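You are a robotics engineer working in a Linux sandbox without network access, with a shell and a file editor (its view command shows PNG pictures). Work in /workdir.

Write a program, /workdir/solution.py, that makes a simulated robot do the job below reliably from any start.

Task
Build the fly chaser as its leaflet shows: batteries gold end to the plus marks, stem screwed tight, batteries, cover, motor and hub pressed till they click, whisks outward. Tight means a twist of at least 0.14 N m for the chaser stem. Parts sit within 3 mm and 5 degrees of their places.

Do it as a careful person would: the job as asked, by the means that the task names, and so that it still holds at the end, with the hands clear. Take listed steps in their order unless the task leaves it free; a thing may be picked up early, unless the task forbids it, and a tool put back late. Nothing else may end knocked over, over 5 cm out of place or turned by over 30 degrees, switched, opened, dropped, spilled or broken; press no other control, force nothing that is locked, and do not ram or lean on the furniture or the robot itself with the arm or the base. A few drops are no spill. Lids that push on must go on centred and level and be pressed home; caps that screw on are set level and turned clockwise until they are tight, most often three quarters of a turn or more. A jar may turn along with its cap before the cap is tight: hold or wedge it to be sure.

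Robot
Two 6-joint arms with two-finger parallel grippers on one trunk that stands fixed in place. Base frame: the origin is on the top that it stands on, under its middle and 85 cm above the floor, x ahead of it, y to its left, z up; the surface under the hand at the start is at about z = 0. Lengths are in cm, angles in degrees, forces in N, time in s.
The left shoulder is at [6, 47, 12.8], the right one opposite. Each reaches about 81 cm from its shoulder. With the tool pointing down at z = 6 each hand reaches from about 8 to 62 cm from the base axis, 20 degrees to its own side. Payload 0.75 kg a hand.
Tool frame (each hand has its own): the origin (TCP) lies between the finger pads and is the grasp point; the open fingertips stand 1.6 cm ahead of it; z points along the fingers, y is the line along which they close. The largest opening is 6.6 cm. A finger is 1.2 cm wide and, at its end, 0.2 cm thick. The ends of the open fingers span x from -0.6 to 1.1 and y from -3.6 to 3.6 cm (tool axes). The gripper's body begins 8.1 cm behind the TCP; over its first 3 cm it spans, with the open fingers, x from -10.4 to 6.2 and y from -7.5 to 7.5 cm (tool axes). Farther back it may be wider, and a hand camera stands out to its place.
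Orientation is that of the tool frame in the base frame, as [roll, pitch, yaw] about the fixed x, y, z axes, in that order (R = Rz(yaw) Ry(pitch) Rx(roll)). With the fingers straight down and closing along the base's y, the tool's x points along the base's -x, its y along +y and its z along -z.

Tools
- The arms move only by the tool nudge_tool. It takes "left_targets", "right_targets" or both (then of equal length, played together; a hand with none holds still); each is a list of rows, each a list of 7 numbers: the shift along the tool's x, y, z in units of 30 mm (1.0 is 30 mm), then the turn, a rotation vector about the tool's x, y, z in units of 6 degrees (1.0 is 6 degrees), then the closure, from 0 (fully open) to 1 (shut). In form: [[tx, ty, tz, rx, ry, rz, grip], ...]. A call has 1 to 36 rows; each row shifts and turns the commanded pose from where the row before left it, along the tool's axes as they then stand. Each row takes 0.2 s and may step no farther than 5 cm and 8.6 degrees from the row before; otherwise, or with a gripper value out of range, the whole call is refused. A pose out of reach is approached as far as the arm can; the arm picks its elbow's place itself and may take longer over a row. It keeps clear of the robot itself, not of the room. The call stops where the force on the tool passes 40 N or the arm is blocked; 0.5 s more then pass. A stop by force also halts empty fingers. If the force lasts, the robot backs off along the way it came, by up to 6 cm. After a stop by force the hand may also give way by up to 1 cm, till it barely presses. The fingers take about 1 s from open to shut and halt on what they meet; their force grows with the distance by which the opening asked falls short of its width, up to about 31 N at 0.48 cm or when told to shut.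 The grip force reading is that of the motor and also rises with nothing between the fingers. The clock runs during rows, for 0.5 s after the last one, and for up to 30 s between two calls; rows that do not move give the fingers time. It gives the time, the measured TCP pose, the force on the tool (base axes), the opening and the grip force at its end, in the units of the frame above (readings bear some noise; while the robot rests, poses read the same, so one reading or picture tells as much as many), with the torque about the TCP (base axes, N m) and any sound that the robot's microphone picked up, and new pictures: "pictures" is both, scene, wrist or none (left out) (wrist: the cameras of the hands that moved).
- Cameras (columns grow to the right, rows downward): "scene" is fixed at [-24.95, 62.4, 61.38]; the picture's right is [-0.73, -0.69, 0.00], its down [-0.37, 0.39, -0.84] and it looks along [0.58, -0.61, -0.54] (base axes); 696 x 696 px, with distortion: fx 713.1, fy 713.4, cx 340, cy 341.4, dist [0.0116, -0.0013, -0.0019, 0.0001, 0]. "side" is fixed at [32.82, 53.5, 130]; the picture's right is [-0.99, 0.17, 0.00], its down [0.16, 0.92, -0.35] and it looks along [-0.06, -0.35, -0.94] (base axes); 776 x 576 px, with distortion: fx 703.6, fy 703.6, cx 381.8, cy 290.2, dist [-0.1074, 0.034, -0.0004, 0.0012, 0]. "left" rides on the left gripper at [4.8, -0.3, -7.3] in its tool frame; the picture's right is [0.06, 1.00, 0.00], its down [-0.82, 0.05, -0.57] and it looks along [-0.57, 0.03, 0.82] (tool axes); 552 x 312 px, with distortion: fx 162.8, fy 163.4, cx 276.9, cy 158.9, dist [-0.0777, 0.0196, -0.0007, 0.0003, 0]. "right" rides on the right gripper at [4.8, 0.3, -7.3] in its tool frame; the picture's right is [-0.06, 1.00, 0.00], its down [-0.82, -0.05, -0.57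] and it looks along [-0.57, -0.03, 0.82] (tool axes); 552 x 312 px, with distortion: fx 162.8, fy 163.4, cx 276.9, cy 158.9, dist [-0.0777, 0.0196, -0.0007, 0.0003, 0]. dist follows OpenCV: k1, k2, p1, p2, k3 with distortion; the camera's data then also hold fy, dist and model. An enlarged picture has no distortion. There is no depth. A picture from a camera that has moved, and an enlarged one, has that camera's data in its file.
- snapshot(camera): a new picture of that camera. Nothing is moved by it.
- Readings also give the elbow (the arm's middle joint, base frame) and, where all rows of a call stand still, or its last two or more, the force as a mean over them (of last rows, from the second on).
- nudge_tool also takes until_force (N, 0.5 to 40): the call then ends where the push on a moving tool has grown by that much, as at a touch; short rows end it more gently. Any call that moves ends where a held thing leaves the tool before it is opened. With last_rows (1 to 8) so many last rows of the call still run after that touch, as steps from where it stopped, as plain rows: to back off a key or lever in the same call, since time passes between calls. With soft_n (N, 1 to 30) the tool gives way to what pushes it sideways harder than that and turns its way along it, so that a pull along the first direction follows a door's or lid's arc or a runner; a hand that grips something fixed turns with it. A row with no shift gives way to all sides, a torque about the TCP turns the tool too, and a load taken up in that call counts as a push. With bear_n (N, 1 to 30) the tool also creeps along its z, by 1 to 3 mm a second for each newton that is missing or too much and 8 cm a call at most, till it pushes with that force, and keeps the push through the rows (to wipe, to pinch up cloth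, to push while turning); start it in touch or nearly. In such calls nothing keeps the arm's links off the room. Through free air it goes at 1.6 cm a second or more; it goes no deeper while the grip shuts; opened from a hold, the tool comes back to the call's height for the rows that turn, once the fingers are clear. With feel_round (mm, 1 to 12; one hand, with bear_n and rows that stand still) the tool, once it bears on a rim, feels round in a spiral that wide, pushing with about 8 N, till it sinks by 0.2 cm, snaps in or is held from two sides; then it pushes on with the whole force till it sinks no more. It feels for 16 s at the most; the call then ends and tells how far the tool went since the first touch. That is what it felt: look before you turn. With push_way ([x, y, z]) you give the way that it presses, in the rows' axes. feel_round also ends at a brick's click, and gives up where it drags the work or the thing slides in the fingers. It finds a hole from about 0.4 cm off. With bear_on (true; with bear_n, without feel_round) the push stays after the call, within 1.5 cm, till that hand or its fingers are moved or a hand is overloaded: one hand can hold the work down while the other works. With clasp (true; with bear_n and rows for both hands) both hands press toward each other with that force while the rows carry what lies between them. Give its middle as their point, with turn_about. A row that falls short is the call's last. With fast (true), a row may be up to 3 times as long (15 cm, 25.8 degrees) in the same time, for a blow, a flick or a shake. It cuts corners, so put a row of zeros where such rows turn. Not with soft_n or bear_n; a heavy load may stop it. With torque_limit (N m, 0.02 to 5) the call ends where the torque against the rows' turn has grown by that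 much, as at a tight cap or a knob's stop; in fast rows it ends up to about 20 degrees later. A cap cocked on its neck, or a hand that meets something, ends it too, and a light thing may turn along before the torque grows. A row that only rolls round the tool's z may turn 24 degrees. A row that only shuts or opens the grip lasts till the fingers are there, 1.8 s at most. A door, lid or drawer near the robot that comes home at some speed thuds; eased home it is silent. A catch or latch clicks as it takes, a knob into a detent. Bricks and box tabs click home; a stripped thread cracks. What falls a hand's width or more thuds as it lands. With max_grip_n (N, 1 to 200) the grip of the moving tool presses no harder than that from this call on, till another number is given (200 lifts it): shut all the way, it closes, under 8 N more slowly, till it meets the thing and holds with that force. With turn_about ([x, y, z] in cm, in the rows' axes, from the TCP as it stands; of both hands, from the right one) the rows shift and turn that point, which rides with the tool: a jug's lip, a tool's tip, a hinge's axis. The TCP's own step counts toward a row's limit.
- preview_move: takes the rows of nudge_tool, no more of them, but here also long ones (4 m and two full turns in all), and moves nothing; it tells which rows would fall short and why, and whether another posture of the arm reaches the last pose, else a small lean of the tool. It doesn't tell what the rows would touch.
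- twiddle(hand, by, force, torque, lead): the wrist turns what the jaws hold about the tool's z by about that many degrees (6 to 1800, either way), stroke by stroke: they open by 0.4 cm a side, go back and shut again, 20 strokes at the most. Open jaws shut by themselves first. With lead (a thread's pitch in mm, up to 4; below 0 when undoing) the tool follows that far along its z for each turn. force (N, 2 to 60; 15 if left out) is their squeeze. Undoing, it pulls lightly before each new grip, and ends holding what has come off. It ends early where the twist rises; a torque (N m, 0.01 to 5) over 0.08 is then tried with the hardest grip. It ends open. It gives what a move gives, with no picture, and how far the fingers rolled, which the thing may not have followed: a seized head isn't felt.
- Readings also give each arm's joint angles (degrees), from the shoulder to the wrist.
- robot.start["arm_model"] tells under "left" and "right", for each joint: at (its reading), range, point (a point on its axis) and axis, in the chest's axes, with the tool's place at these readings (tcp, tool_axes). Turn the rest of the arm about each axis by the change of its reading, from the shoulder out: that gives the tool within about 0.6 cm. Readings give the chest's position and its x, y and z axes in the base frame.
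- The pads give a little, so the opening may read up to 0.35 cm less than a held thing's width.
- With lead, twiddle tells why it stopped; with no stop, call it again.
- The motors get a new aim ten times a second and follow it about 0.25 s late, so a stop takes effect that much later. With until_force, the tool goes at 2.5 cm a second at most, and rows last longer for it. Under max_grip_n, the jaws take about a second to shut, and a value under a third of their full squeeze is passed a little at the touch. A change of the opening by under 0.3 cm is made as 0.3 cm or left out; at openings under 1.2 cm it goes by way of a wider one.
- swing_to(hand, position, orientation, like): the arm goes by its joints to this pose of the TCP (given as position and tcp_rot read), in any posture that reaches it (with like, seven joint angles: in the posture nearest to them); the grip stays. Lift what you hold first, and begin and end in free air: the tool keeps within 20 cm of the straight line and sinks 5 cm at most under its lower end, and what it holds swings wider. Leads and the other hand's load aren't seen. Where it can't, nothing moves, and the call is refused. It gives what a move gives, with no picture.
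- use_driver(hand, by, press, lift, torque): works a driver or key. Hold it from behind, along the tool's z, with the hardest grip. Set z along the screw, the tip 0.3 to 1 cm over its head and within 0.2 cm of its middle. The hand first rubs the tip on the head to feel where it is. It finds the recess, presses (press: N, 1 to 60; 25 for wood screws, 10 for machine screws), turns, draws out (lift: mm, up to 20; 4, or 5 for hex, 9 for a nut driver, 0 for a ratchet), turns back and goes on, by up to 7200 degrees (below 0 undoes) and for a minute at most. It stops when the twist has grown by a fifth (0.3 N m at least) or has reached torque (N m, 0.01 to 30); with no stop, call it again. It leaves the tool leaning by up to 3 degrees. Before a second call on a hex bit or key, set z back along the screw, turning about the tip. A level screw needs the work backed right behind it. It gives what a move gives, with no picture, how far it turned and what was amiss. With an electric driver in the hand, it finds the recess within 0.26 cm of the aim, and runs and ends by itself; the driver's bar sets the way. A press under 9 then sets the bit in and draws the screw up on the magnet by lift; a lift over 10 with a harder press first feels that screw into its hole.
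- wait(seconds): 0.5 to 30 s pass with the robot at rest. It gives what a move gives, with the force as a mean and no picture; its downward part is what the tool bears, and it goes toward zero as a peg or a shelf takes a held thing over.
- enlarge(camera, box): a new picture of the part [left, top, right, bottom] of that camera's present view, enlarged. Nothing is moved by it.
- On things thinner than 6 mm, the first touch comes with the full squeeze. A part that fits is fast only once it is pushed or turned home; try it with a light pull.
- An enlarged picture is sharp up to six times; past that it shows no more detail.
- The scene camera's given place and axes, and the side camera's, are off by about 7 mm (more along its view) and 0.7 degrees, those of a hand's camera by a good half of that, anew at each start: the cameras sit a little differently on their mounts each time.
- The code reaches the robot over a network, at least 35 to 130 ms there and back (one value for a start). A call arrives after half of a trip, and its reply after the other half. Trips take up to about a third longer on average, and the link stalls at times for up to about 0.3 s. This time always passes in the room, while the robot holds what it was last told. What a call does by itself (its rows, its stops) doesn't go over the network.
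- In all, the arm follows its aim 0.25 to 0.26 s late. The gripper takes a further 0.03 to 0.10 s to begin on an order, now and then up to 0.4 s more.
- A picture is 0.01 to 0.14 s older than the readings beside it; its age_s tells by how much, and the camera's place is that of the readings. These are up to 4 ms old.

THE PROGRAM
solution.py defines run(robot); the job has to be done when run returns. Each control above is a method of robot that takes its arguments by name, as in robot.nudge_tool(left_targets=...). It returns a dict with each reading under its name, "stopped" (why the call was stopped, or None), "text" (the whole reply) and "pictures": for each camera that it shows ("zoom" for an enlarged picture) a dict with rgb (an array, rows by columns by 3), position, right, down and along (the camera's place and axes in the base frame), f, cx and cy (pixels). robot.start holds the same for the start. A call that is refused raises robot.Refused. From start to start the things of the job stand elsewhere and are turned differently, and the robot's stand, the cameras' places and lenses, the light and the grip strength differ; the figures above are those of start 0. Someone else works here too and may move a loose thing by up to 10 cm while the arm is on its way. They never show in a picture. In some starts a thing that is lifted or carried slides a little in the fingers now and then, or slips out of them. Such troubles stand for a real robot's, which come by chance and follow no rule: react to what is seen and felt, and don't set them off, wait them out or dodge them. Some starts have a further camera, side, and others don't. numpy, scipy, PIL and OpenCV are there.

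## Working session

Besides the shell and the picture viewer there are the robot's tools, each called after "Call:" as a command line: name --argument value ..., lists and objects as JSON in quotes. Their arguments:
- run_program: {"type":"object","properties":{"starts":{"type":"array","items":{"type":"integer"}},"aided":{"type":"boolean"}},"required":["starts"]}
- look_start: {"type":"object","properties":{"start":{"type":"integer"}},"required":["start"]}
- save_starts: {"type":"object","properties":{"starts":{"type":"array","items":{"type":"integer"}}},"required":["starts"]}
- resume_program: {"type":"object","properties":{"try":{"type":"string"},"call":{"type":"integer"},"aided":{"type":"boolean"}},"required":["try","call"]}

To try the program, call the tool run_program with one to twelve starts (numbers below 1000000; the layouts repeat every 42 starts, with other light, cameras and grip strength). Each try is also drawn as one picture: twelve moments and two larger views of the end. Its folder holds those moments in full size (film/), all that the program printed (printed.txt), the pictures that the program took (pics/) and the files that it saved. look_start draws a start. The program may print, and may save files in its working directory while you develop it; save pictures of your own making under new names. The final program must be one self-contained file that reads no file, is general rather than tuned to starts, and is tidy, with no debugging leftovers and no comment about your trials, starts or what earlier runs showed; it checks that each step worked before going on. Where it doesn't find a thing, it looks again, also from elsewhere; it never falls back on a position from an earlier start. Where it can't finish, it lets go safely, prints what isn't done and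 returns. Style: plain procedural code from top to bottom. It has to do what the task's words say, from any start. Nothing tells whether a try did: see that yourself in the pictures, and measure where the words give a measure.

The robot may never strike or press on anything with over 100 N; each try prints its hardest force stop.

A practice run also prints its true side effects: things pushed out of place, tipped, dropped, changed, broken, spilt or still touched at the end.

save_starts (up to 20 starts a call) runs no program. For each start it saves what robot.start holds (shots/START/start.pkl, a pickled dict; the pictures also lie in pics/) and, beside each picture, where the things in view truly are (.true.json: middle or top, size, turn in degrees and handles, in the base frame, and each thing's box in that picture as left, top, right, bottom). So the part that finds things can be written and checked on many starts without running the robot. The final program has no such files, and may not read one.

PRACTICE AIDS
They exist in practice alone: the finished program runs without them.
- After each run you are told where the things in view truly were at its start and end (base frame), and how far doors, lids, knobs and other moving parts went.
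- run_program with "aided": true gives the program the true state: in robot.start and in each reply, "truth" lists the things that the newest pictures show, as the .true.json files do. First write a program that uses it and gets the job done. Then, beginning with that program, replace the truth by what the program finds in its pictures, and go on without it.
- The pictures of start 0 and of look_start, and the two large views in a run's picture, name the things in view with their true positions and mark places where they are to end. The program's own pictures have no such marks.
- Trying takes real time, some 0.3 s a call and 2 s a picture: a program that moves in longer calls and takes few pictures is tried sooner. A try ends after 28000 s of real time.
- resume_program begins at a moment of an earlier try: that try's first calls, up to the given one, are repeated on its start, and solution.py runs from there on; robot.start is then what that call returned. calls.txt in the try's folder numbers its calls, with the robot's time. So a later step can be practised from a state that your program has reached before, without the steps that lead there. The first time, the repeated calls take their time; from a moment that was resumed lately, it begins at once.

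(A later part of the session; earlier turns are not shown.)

View /tmp/v.png

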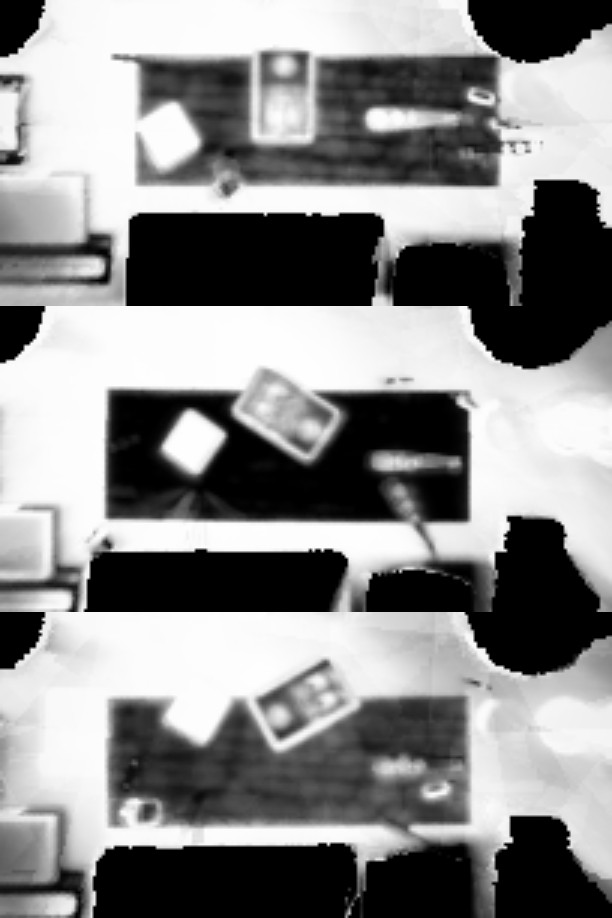

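```bash
cd /workdir; wc -l src/*.py; cat src/g_find.py; cat /tmp/a.py
```

```text
    80 src/a_math.py
   141 src/b_shapes.py
   263 src/c_fit.py
   121 src/d_arm.py
   295 src/e_move.py
   171 src/f_look.py
   161 src/g_find.py
   108 src/h_room.py
   258 src/i_grasp.py
   230 src/j_hold.py
   198 src/j_seat.py
   222 src/k_job.py
  2248 total


# ---------------------------------------------------------------------------
# Finding things in the pictures
# ---------------------------------------------------------------------------

UPRIGHT, UPSIDE_DOWN, ON_LEFT, ON_RIGHT, ON_END = (0, 0, 0), (180, 0, 0), (90, 0, 0), (-90, 0, 0), (0, -90, 0)
# For each part: the paint to look for and about how many square cm of it show, the step between the yaws that are
# tried, and the ways that it may lie, each with the span of yaws that look different.  The likely ways come first.
PARTS = dict(
    base=dict(paint=TEAL, area=110, step=10, likely=1, rests=[(UPRIGHT, 360)]),
    battery=dict(paint=BLUE, area=7, step=20, likely=1, rests=[(UPRIGHT, 360), (ON_END, 1), ((0, 90, 0), 1)]),
    cover=dict(paint=WHITE, area=50, step=12, likely=1, rests=[(UPRIGHT, 180), (ON_LEFT, 360), (ON_END, 360), (UPSIDE_DOWN, 180)]),
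    stem=dict(paint=None, step=7.5, likely=1, rests=[(UPRIGHT, 1), (ON_LEFT, 360)]),
    motor=dict(paint=TEAL, area=18, step=20, likely=1, rests=[(ON_LEFT, 360), (UPRIGHT, 1)]),
    hub=dict(paint=RED, area=12, step=15, likely=3, rests=[(UPRIGHT, 180), (ON_LEFT, 360), (UPSIDE_DOWN, 180), (ON_END, 360)]),
    whisk=dict(paint=PINK, area=30, step=8, likely=4, rests=[((0, 5, 0), 360), (ON_LEFT, 360), (ON_RIGHT, 360), (UPSIDE_DOWN, 360)]))
CELL = 0.5
GROUND = np.moveaxis(np.mgrid[7:58:CELL, -42:60:CELL, 1.8:2], 0, -1)[:, :, 0]


def named(name):
    return [body for body in state['things'] if body['name'] == name]


def middle_of(body):
    corners = body['shape']['points']
    return apply(body['T'], (corners.min(0) + corners.max(0)) / 2)


def lies_over(name, points, margin=0.0):
    return np.any([(abs(apply(inv(body['T']), points)[..., :2]) < body['shape']['bounds'][0, 1, :2] - margin).all(-1)
                   for body in named(name)], 0)


def resting(name, rest, yaw, point):
    """The pose of a part that lies at a point."""
    body = make_body(name, turn(yaw * Z) @ turn(rest))
    level = BOARD_Z * lies_over('board', point) + DECK_Z * lies_over('base', point, 0.5) * (name != 'base')
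    return shift(*(point - middle_of(body))[:2], level - corners_of(body)[:, 2].min()) @ body['T']


def at_pixels(image, view, points):
    """What an image of the view's size holds where these points show, and 0 outside."""
    px, depth = project(view, points)
    inside = in_picture(view, px) & (depth > 1)
    px = np.where(inside[..., None], px, 0).round().astype(int)
    return image[px[..., 1], px[..., 0]] * inside


def solid_things(*left_out):
    return [body for body in things_but(*left_out) if body['name'] not in ('table', 'board', 'zone', 'unknown')]


def surroundings(*left_out):
    """The shapes and poses of the things that may hide others."""
    return [dict(shape=body['shape'], T=body['T']) for body in things_but(*left_out) if body['name'] not in ('table', 'zone', 'unknown', 'trunk')]


def unexplained(views, *left_out):
    """Copies of views in which the known things are covered up."""
    return [dict(view, open=sight_map(view, solid_things(*left_out))) for view in views]


def paint_map(views, paint):
    """How much of a paint shows at each place of the table."""
    total, weight = np.zeros(GROUND.shape[:2]), np.full(GROUND.shape[:2], 0.05)
    for view in views:
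        sight = at_pixels(view['open'], view, GROUND) * unit(view['T'][:3, 3] - GROUND)[..., 2] ** 3
        total += sight * at_pixels(nearness_maps(view, 4)[paint], view, GROUND) / 255
        weight += sight
    return total / weight


def patches(views, paint, area):
    """The middles of the patches of a paint, first those whose area is nearest to this; white stands out only on the board."""
    mask = (paint_map(views, paint) > 0.35) & ((paint != WHITE) | lies_over('board', GROUND, 1.5))
    count, labels = cv2.connectedComponents(cv2.morphologyEx(mask.astype(np.uint8), cv2.MORPH_CLOSE, np.ones((3, 3))))
    cells = [GROUND[labels == k] for k in range(1, count)]
    cells = sorted((c for c in cells if len(c) * CELL ** 2 > area / 12), key=lambda c: abs(np.log(len(c) * CELL ** 2 / area)))
    return [(c.min(0) + c.max(0)) / 2 for c in cells[:6]]


def best_views(views, points, count):
    """The views that show these points best, from different sides."""
    toward = np.array([view['T'][:3, 3] for view in views]) - np.mean(points, 0)
    worth = np.array([at_pixels(view['open'], view, points).mean() ** 2 * min(view['f'] / far, 14)
                      for view, far in zip(views, norm(toward))]) * unit(toward)[:, 2]
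    chosen = []
    while len(chosen) < count and worth.max() > 0.2:
        chosen.append(views[worth.argmax()])
        worth *= (0.3 + 0.7 * ramp(angle(toward, toward[worth.argmax()]), 0, 30)) * (worth < worth.max())
    return chosen


def guesses(views, name, point, radius, rests):
    """The best scores and poses of a part near a point: for each way of lying, two that point differently."""
    part, found = PARTS[name], []
    near = best_views(views, point + disc_of(radius, radius / 2), 2 if part['paint'] in PLAIN else 4)
    for rest, span in rests:
        poses = [resting(name, rest, yaw, point) for yaw in np.arange(0, span, part['step'])]
        tried = sorted(search(near, SHAPES[name], poses, disc_of(radius, 0.45)), key=lambda guess: -guess[0])
        found += tried[:1] + [guess for guess in tried if norm(gap(guess[1], tried[0][1])[3:]) > 70][:1]
    return found


def refine(views, body, reach, doubt=(0.8, 10, np.eye(3)), stands_for=None):
    """Fits a body to views, among the other things; returns how well it matches."""
    trial = dict(shape=body['shape'], T=body['T'], info=spread(*doubt))
    lines = fit(views, [trial] + surroundings(body, stands_for), reach, count=160)
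    if DRAW[0] and reach != 10 or DRAW[0] > 1: dump(views, lines)  # debug
    body.update({key: trial[key] for key in ('T', 'match', 'seen', 'proof', 'cov')})
    return body['match'] if body['seen'] > 25 else 0.0


def skin_of(body):
    return apply(body['T'], body['shape']['skin'][:, :3])


def sunk(body):
    """How deep a body reaches into the board or the table."""
    corners = corners_of(body)
    return (BOARD_Z * lies_over('board', corners, 0.5) - corners[:, 2]).max()


def merit(body):
    """How much speaks for a fitted pose."""
    return body['proof'] - 0.6 * abs(body['proof']) * ramp(sunk(body), 0.5, 1.2)


def fitted(views, name, found, stands_for=None):
    """The best guesses that match once they are fitted, and lie on the table and not within other things."""
    found = sorted(found, key=lambda guess: -guess[0])[:6]
    bodies = [make_body(name, T) for score, T in found if score > max(0.6 * found[0][0], 0.08)]
    bodies = [body for body in bodies if refine(best_views(views, skin_of(body), 4), body, 10, stands_for=stands_for) > 0.38]
    return [body for body in bodies if corners_of(body)[:, 2].min() < 5.5 and sunk(body) < 1.3
            and clearance(carried(body['T'], body['shape']['skin']), solid_things(stands_for)).min() > -1.2
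            and clearance(np.r_[middle_of(body), 0], named('zone')) > 0]


def find_near(views, name, point, radius, rests, stands_for=None):
    """The pose of a part near a point that most of the views' edges speak for."""
    bodies = fitted(views, name, guesses(views, name, point, radius, rests), stands_for)
    return max(bodies, key=lambda body: merit(body) * (1 + 0.1 * body['T'][2, 2]), default=None)


def candidates(views, name, any_way=False):
    """Yields the places on the table where a part may lie, the likeliest first."""
    part = PARTS[name]
    views = unexplained(views, *(named('base') if part['paint'] != TEAL else []))
    rests, weak = part['rests'][:None if any_way else part['likely']], []
    for point in patches(views, part['paint'], part['area']) if part['paint'] else ():
        body = find_near(views, name, point, 4, rests)
        if body is not None and body['match'] > 0.55:
            yield body
        elif body is not None:
            weak.append(body)
    yield from sorted(weak, key=lambda body: -body['match'])
    if part['paint'] not in PLAIN:
        found = [guess for point in GROUND[8::18, 8::18].reshape(-1, 3) for guess in guesses(views, name, point, 6.4, rests)]
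        yield from sorted(fitted(views, name, found), key=lambda body: -body['match'])
exec(open('/workdir/dev/lib.py').read())
ims=[]
for d in ('059_start1','059_start11','058_start9'):
    V,L=stock_views(d);print(d,len(V),[(t['centre'],t['yaw']) for t in tr(layout(d),TN['cover'])])
    U=unexplained(V,*named('base'))
    m=paint_map(U,WHITE);ims.append(cv2.resize((m*255).astype(np.uint8),None,fx=3,fy=3))
    for p in patches(U,WHITE,50):
        g=guesses(U,'cover',p,4,PARTS['cover']['rests'][:1]);b=find_near(U,'cover',p,4,PARTS['cover']['rests'][:1])
        print('  patch',p,[(round(s,2),T[:3,3]) for s,T in g],b and (b['match'],middle_of(b)))
cv2.imwrite('/tmp/v.png',np.vstack(ims))
```

```bash
cd /workdir; cat src/h_room.py; cat src/k_job.py
```

```text
# ---------------------------------------------------------------------------
# Getting to know the table: survey, calibration and the things that stand about
# ---------------------------------------------------------------------------

# Places of the tool for the survey: x, y toward the hand's own side, z, and how far it leans forward.
SURVEY = dict(left=[(18, 33, 25, 0), (33, 36, 27, 15), (25, 28, 31, 50), (35, 15, 26, 15), (18, 10, 25, 0)],
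              right=[(18, 20, 25, 0), (33, 22, 27, 15), (25, 8, 31, 50), (35, 3, 26, 15), (18, -1, 25, 0)])


def zone(x, y, z, T=np.eye(4), name='zone'):
    """A box that the arms keep out of."""
    return dict(name=name, shape=make_shape([(HIDDEN, box(x, y, z))]), T=T)


def wide_views(hand):
    """Two pictures that cover what the camera sees above the fingers."""
    return [picture(hand, (column, 0), 150) for column in (150, 402)]


def survey():
    """Pictures of the whole table by the empty hands; after trouble they are taken from other places."""
    views = []
    for hand in [hand for hand in HANDS if state[hand]['held'] is None]:
        park(OTHER[hand])
        grip(hand, FULL_OPENING)
        for x, y, z, tilt in SURVEY[hand]:
            T = pose(rot(-tilt * Y) @ DOWN, (x, y * np.sign(SHOULDER[hand][1]), z))
            T = moved(T, min(state['doubt'], 3) * state['random'].uniform(-1, 1, 6) * [1, 1.5, 0, 2, 2, 10])
            postures = joints_for(hand, np.array([shift(-0.5 * up, 0, up) @ T for up in (0, 4, 8, 12)]))
            postures = postures[joint_room(postures) > 3]
            for joints in postures[room_at(hand, postures, obstacles(hand)) > 3][:1]:
                with suppress(NoWay):
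                    travel(hand, joints)
                    views += wide_views(hand)
    if not views:
        raise Trouble('there is no room to look from')
    return views


def circle_base(base):
    """Close-ups of the base from postures that differ as much as they can."""
    views, weights = [], [2, 2, 2, 1, 1, 0.7]
    for hand in HANDS[::-1]:
        park(OTHER[hand])
        used = [posture(hand)]
        for _ in range(6):
            postures = viewpoints(hand, middle_of(base), (21, 33), (40, 90))[0]
            novelty = cdist(postures * weights, np.array(used) * weights).min(1)
            for k in np.argsort(0.15 * effort(hand, postures) - np.minimum(novelty, 90))[:1]:
                used.append(postures[k])
                travel(hand, postures[k])
                views += [close_up(hand, corners_of(base), 3.5), picture(hand)]
    return views[::2], views[1::2]


def slid_pose(views, body, radius, yaws):
    """The likeliest pose of a big thing that may be slid within a radius, and turned by these yaws."""
    poses = [moved(body['T'], np.r_[0, 0, 0, yaw * Z]) for yaw in yaws]
    return max(search(views, body['shape'], poses, disc_of(radius, 0.7), 0.8), key=lambda guess: guess[0])[1]


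def find_furniture(views, name, point, radius, yaws):
    """Looks for a big thing that stands level on the table near a point."""
    body = make_body(name, shift(*point[:2], 0))
    views = best_views(views, skin_of(body), 6)
    body['T'] = slid_pose(views, body, radius, yaws)
    return body if refine(views, body, 14, ((2, 2, 0.1), (0.3, 0.3, 4))) > 0.3 else None


def calibrate(views):
    """Finds the joints' offsets, the base and the board.  Returns all the views that were used."""
    bases = [base for view in views for base in islice(candidates([view], 'base'), 1)]
    if not bases:
        raise Trouble('the base is not in sight')
    base = max(bases, key=lambda body: body['proof'])
    close, wide = circle_base(base)
    sightings = [s for view in close for s in sighting(view, base, 6)]
    if min(sum(s['hand'] == hand for s in sightings) for hand in HANDS) < 4:
        raise Trouble('the base did not show in enough pictures')
    solve_offsets(sightings, [base])
    for view in views + close + wide:
        place_view(view)
    wood = cv2.blur(paint_map(views, WOOD), (int(62 / CELL), int(23 / CELL)), borderType=cv2.BORDER_CONSTANT)
    board = find_furniture(views, 'board', GROUND.reshape(-1, 3)[wood.argmax()], 4, range(-6, 7, 2))
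    if board is None:
        raise Trouble('the board is not in sight')
    sightings = [s for view in close for s in sighting(view, base, 0)] + [s for view in wide + views for s in sighting(view, board, 1)]
    misfits = solve_offsets(sightings, [base, board])
    note('cal',len(sightings),misfits.round(0),state['left']['offsets'],state['right']['offsets'])  # debug
    if min(sum(s['hand'] == hand and s['body'] is base and m < 8 for s, m in zip(sightings, misfits)) for hand in HANDS) < 4:
        raise Trouble('the sightings of the base do not agree')
    state['things'] += [board, base]
    return [place_view(view) for view in views + wide]


def furnish(views):
    """Adds what stands behind the board, and keeps the arms high beyond its ends and where nothing was made out."""
    board = named('board')[0]['T']
    things = [zone((-13, 3), (43, 90), (0, 11), board), zone((3, 50), (51, 90), (0, 30), board),
              zone((8, 18), (-80, -38), (0, 4), board), zone((18, 40), (-80, -33), (0, 19), board)]
    for name, x, y, radius, yaw, unseen in (('leaflet', 26, -10, 8, 9, ((13, 40), (-35, 14), (0, 27))),
                                            ('scale', 27, 22, 10, 20, ((13, 45), (10, 35), (0, 21))),
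                                            ('printer', 26, 41, 5, 6, ((9, 40), (33, 51), (0, 11)))):
        body = find_furniture(views, name, apply(board, (x, y, 0)), radius, np.linspace(-yaw, yaw, 7))
        things.append(zone(*unseen, board) if body is None else body)
    return things


# ---------------------------------------------------------------------------
# The job
# ---------------------------------------------------------------------------

STEPS = [(name, seat) for name, joint in JOINTS.items() for seat in joint['seats']]
MOST_TROUBLES = 14


def find_missing(views, any_way):
    """Adds the parts that are not known yet; places where a part was sought in vain come last.  Returns whether all are known."""
    for name in ('whisk', 'whisk', 'battery', 'battery', 'motor', 'hub', 'cover', 'stem'):
        if len(named(name)) < len(JOINTS[name]['seats']):
            found = list(islice(candidates(views, name, any_way), 1 + len(state['empty'])))
            found.sort(key=lambda body: sum(norm(middle_of(body) - place) < 1.5 for place in state['empty']))
            state['things'] += found[:1]
    note('found', *[f"{b['name']}{middle_of(b).round()}{b.get('match', 0):.2f}" for b in state['things'] if b['name'] in JOINTS and not b.get('fixed')])  # debug
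    return sum(body['name'] in JOINTS for body in state['things']) == len(STEPS)


def take_stock():
    """Calibrates the arms and finds the things on the table, keeping high above what is not known yet."""
    unknown = [zone((x, 90), 90, (0, z), name='unknown') for x, z in ((0, 15), (44, 24), (50, 28))]
    state['things'] = [make_body('table', np.eye(4)), make_body('trunk', np.eye(4))] + unknown
    for hand in HANDS:
        find_mount(hand)
    views = []
    for attempt in range(4):
        state['doubt'] = attempt
        try:
            if views:
                views += survey()
            else:
                views = calibrate(survey())
                state['things'] += furnish(views)
            if find_missing(views, attempt > 0):
                break
        except Trouble as trouble:
            print(f'survey: {trouble}')
            back_out()
    if not views:
        raise Trouble('the table was not made out')
    state['things'] = things_but(*unknown)


def find_chaser():
    """Finds the chaser afresh from a safe distance, as it may have been moved."""
    base, known = named('base')[0], state['things']
    solids = [(paint, apply(inv(base['T']) @ piece['T'], corners)) for piece in chaser() for paint, corners in piece['shape']['solids']]
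    whole, hand, views = dict(name='base', shape=make_shape(solids), T=base['T']), free_hand(base['T'][:3, 3]), []
    try:
        state['things'] = things_but(*chaser()) + [dict(whole, leeway=4)]
        park(OTHER[hand])
        grip(hand, FULL_OPENING)
        for _ in range(2):
            views.append(look_at(hand, skin_of(whole), [], views, (26, 34), (40, 80), 9))
        state['things'] = state['things'][:-1]
        match = best_fit(views, whole, [slid_pose(views, whole, 11, range(-48, 49, 8))], ((0.6, 0.6, 0.25), (0.7, 0.7, 3)), 14)
    finally:
        state['things'] = known
    note('chaser', match, gap(base['T'], whole['T']))  # debug
    if match > 0.45:
        put(base, whole['T'])


def look_again():
    """Surveys the table for the parts that are missing; after several looks in vain, for all loose ones."""
    known = state['things']
    try:
        state['things'] = known + [zone((0, 90), 90, (0, 15), name='unknown')]
        views = survey()
    finally:
        state['things'] = known
    if state['doubt'] % 4 == 3:
        state['things'] = things_but(*[body for body in known if body['name'] in JOINTS and not body.get('fixed')
                                       and refine(best_views(views, skin_of(body), 4), dict(body), 8, (0.3, 3), body) < 0.35])
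    find_missing(views, True)


def back_out():
    """Takes the hands, the empty ones first, away from whatever they have met or are near."""
    for hand in sorted(HANDS, key=lambda hand: state[hand]['held'] is not None):
        arm = state[hand]
        with suppress(Trouble):
            way_back = arm['came_from']
            relax(hand)
            if arm['held'] is not None and state['clicks']:
                arm['held']['trust'], arm['held'] = 2, None
            if arm['held'] is None and arm['closure'] == 1:
                grip(hand, opening(hand) + 1)
            if way_back is not None and strides(hand, posture(hand), way_back, 3) > 1:
                swing(hand, way_back)
        with suppress(Trouble):
            if room_at(hand, posture(hand), obstacles(hand)) < 2:
                withdraw(hand, -tool(hand)[:3, 2] if arm['held'] is None else Z)


def carry_on(hand, target, seats):
    """Takes a held part a step on: into its seat, to the other hand, or to a place where it can be taken better."""
    body, plan = state[hand]['held'], dict(NONE, way='relay')
    measure_held(hand)
    for way, about in WAYS.items():
        if about['cost'] + 8 < plan['cost']:
            step = way_on(hold_of(hand), body, list(target['T'] @ seats), way)
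            plan = cheapest([plan, dict(step, way=way, cost=step['cost'] + about['cost'])])
    note('carry', hand, plan['way'], plan['cost'])  # debug
    if plan['way'] == 'direct':
        set_in(hand, target, seats)
    elif plan['way'] == 'relay':
        lay_down(hand, plan.get('place'))
    else:
        hand_over(hand, plan)


def work_on(part, target, seats):
    """Looks at a part that lies or sits somewhere, and takes it or makes it fast.  Returns whether it is home.

    A part that was put in its seat has some trust: it takes two looks to believe that it is not there."""
    name, tries, shows = part['name'], part.get('tries', 0), inspect(part, target)
    aside, above, turned = misfit(part, target, seats[0])
    fast = part.get('tight') if name == 'stem' else state['clicks'] or tries > 3
    entered = shows and aside < (1.2 if fast else 0.45) and above < JOINTS[name]['entry'] - 0.15 and turned < (30 if name == 'whisk' else 12)
    part['trust'] = 2 if entered else max(part.get('trust', 0) - 1, 0)
    part['lost'] = not shows and not part['trust']
    if part['lost'] or part['trust'] == 1:
        raise Trouble(f'the {name} is not where it should be')
    if not entered:
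        pick_up(part, list(target['T'] @ seats))
        return False
    part['T'] = nearest_alike(part, target['T'] @ seats[0])
    if (fast or name == 'whisk') and above < 0.2 + 0.05 * tries and turned < (2.5 if name in ('motor', 'hub') else 4) + 0.6 * tries:
        if target['name'] == 'base':
            part['T'] = target['T'] @ seats[0]
        return True
    part['tries'] = tries
    if name == 'stem':
        screw_tight(part)
        find_chaser()
    else:
        press_home(part, target, seats[0])
    part['tries'] += 1
    return False


def next_part(name, place):
    """The loose part of a kind that is in its seat or else nearest to it, unless it gives trouble; if there is none, it is sought."""
    if all(body.get('fixed') for body in named(name)):
        look_again()
    loose = [body for body in named(name) if not body.get('fixed')]
    if not loose:
        raise Trouble(f'the {name} is not in sight')
    return min(loose, key=lambda body: (not body.get('trust'), body.get('troubles', 0) // 3, norm(middle_of(body) - place[:3, 3])))


def recover(place):
    """Gets the hands clear after trouble and finds again what may have moved; now and then it lays a held part down.

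    A part that slipped out right over its place may have dropped into it."""
    for body in [body for body in state['things'] if body.pop('slipped', False)]:
        if norm((body['T'] - place)[:3, 3]) < 4.5:
            body.update(trust=2, T=pose(body['T'][:3, :3], place[:3, 3] + 0.3 * Z))
        else:
            body['lost'] = True
    lost = [body for body in state['things'] if body.get('lost')]
    state.update(things=things_but(*lost), empty=state['empty'] + [middle_of(body) for body in lost])
    back_out()
    with suppress(NoWay):
        find_chaser()
        if holder() is not None and state['doubt'] % 3 == 0:
            lay_down(holder())
    if lost:
        look_again()


def mount(name, seat):
    """Gets a part home in a seat; after trouble it backs out, looks again and tries other ways."""
    target, part, troubled = named(JOINTS[name]['on'])[0], {}, False
    seats = np.array(hub_seats(target) if name == 'hub' else [seat])
    state.update(doubt=0, clicks=0, empty=[], failed=[])
    for _ in range(40):
        try:
            if troubled:
                recover(target['T'] @ seat)
                troubled = False
            if holder() is not None:
                carry_on(holder(), target, seats)
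            else:
                part = next_part(name, target['T'] @ seat)
                part['fixed'] = work_on(part, target, seats)
                if part['fixed']:
                    note('HOME', name, truth(name)); save_state(name + '_home')  # debug
                    return
            save_state(name)  # debug
        except Trouble as trouble:
            print(f'{name}: {trouble}')
            note('TROUBLE', trouble)  # debug
            troubled, state['doubt'], part['troubles'] = True, state['doubt'] + 1, part.get('troubles', 0) + 1
            if state['doubt'] > MOST_TROUBLES:
                break
    raise Trouble(f'the {name} is not home')


def run(robot):
    begin(robot)
    left_to_do = [name for name, _ in STEPS]
    try:
        take_stock()
        save_state('stock')  # debug
        for name, seat in STEPS:
            mount(name, seat)
            left_to_do.pop(0)
    except Trouble as trouble:
        print(f"Giving up: {trouble}. Not fitted: {', '.join(left_to_do)}.")
    back_out()
    with suppress(Trouble):
        if holder() is not None:
            lay_down(holder())
    for hand in HANDS:
        with suppress(Trouble):
            park(hand)
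    verdict()  # debug
```

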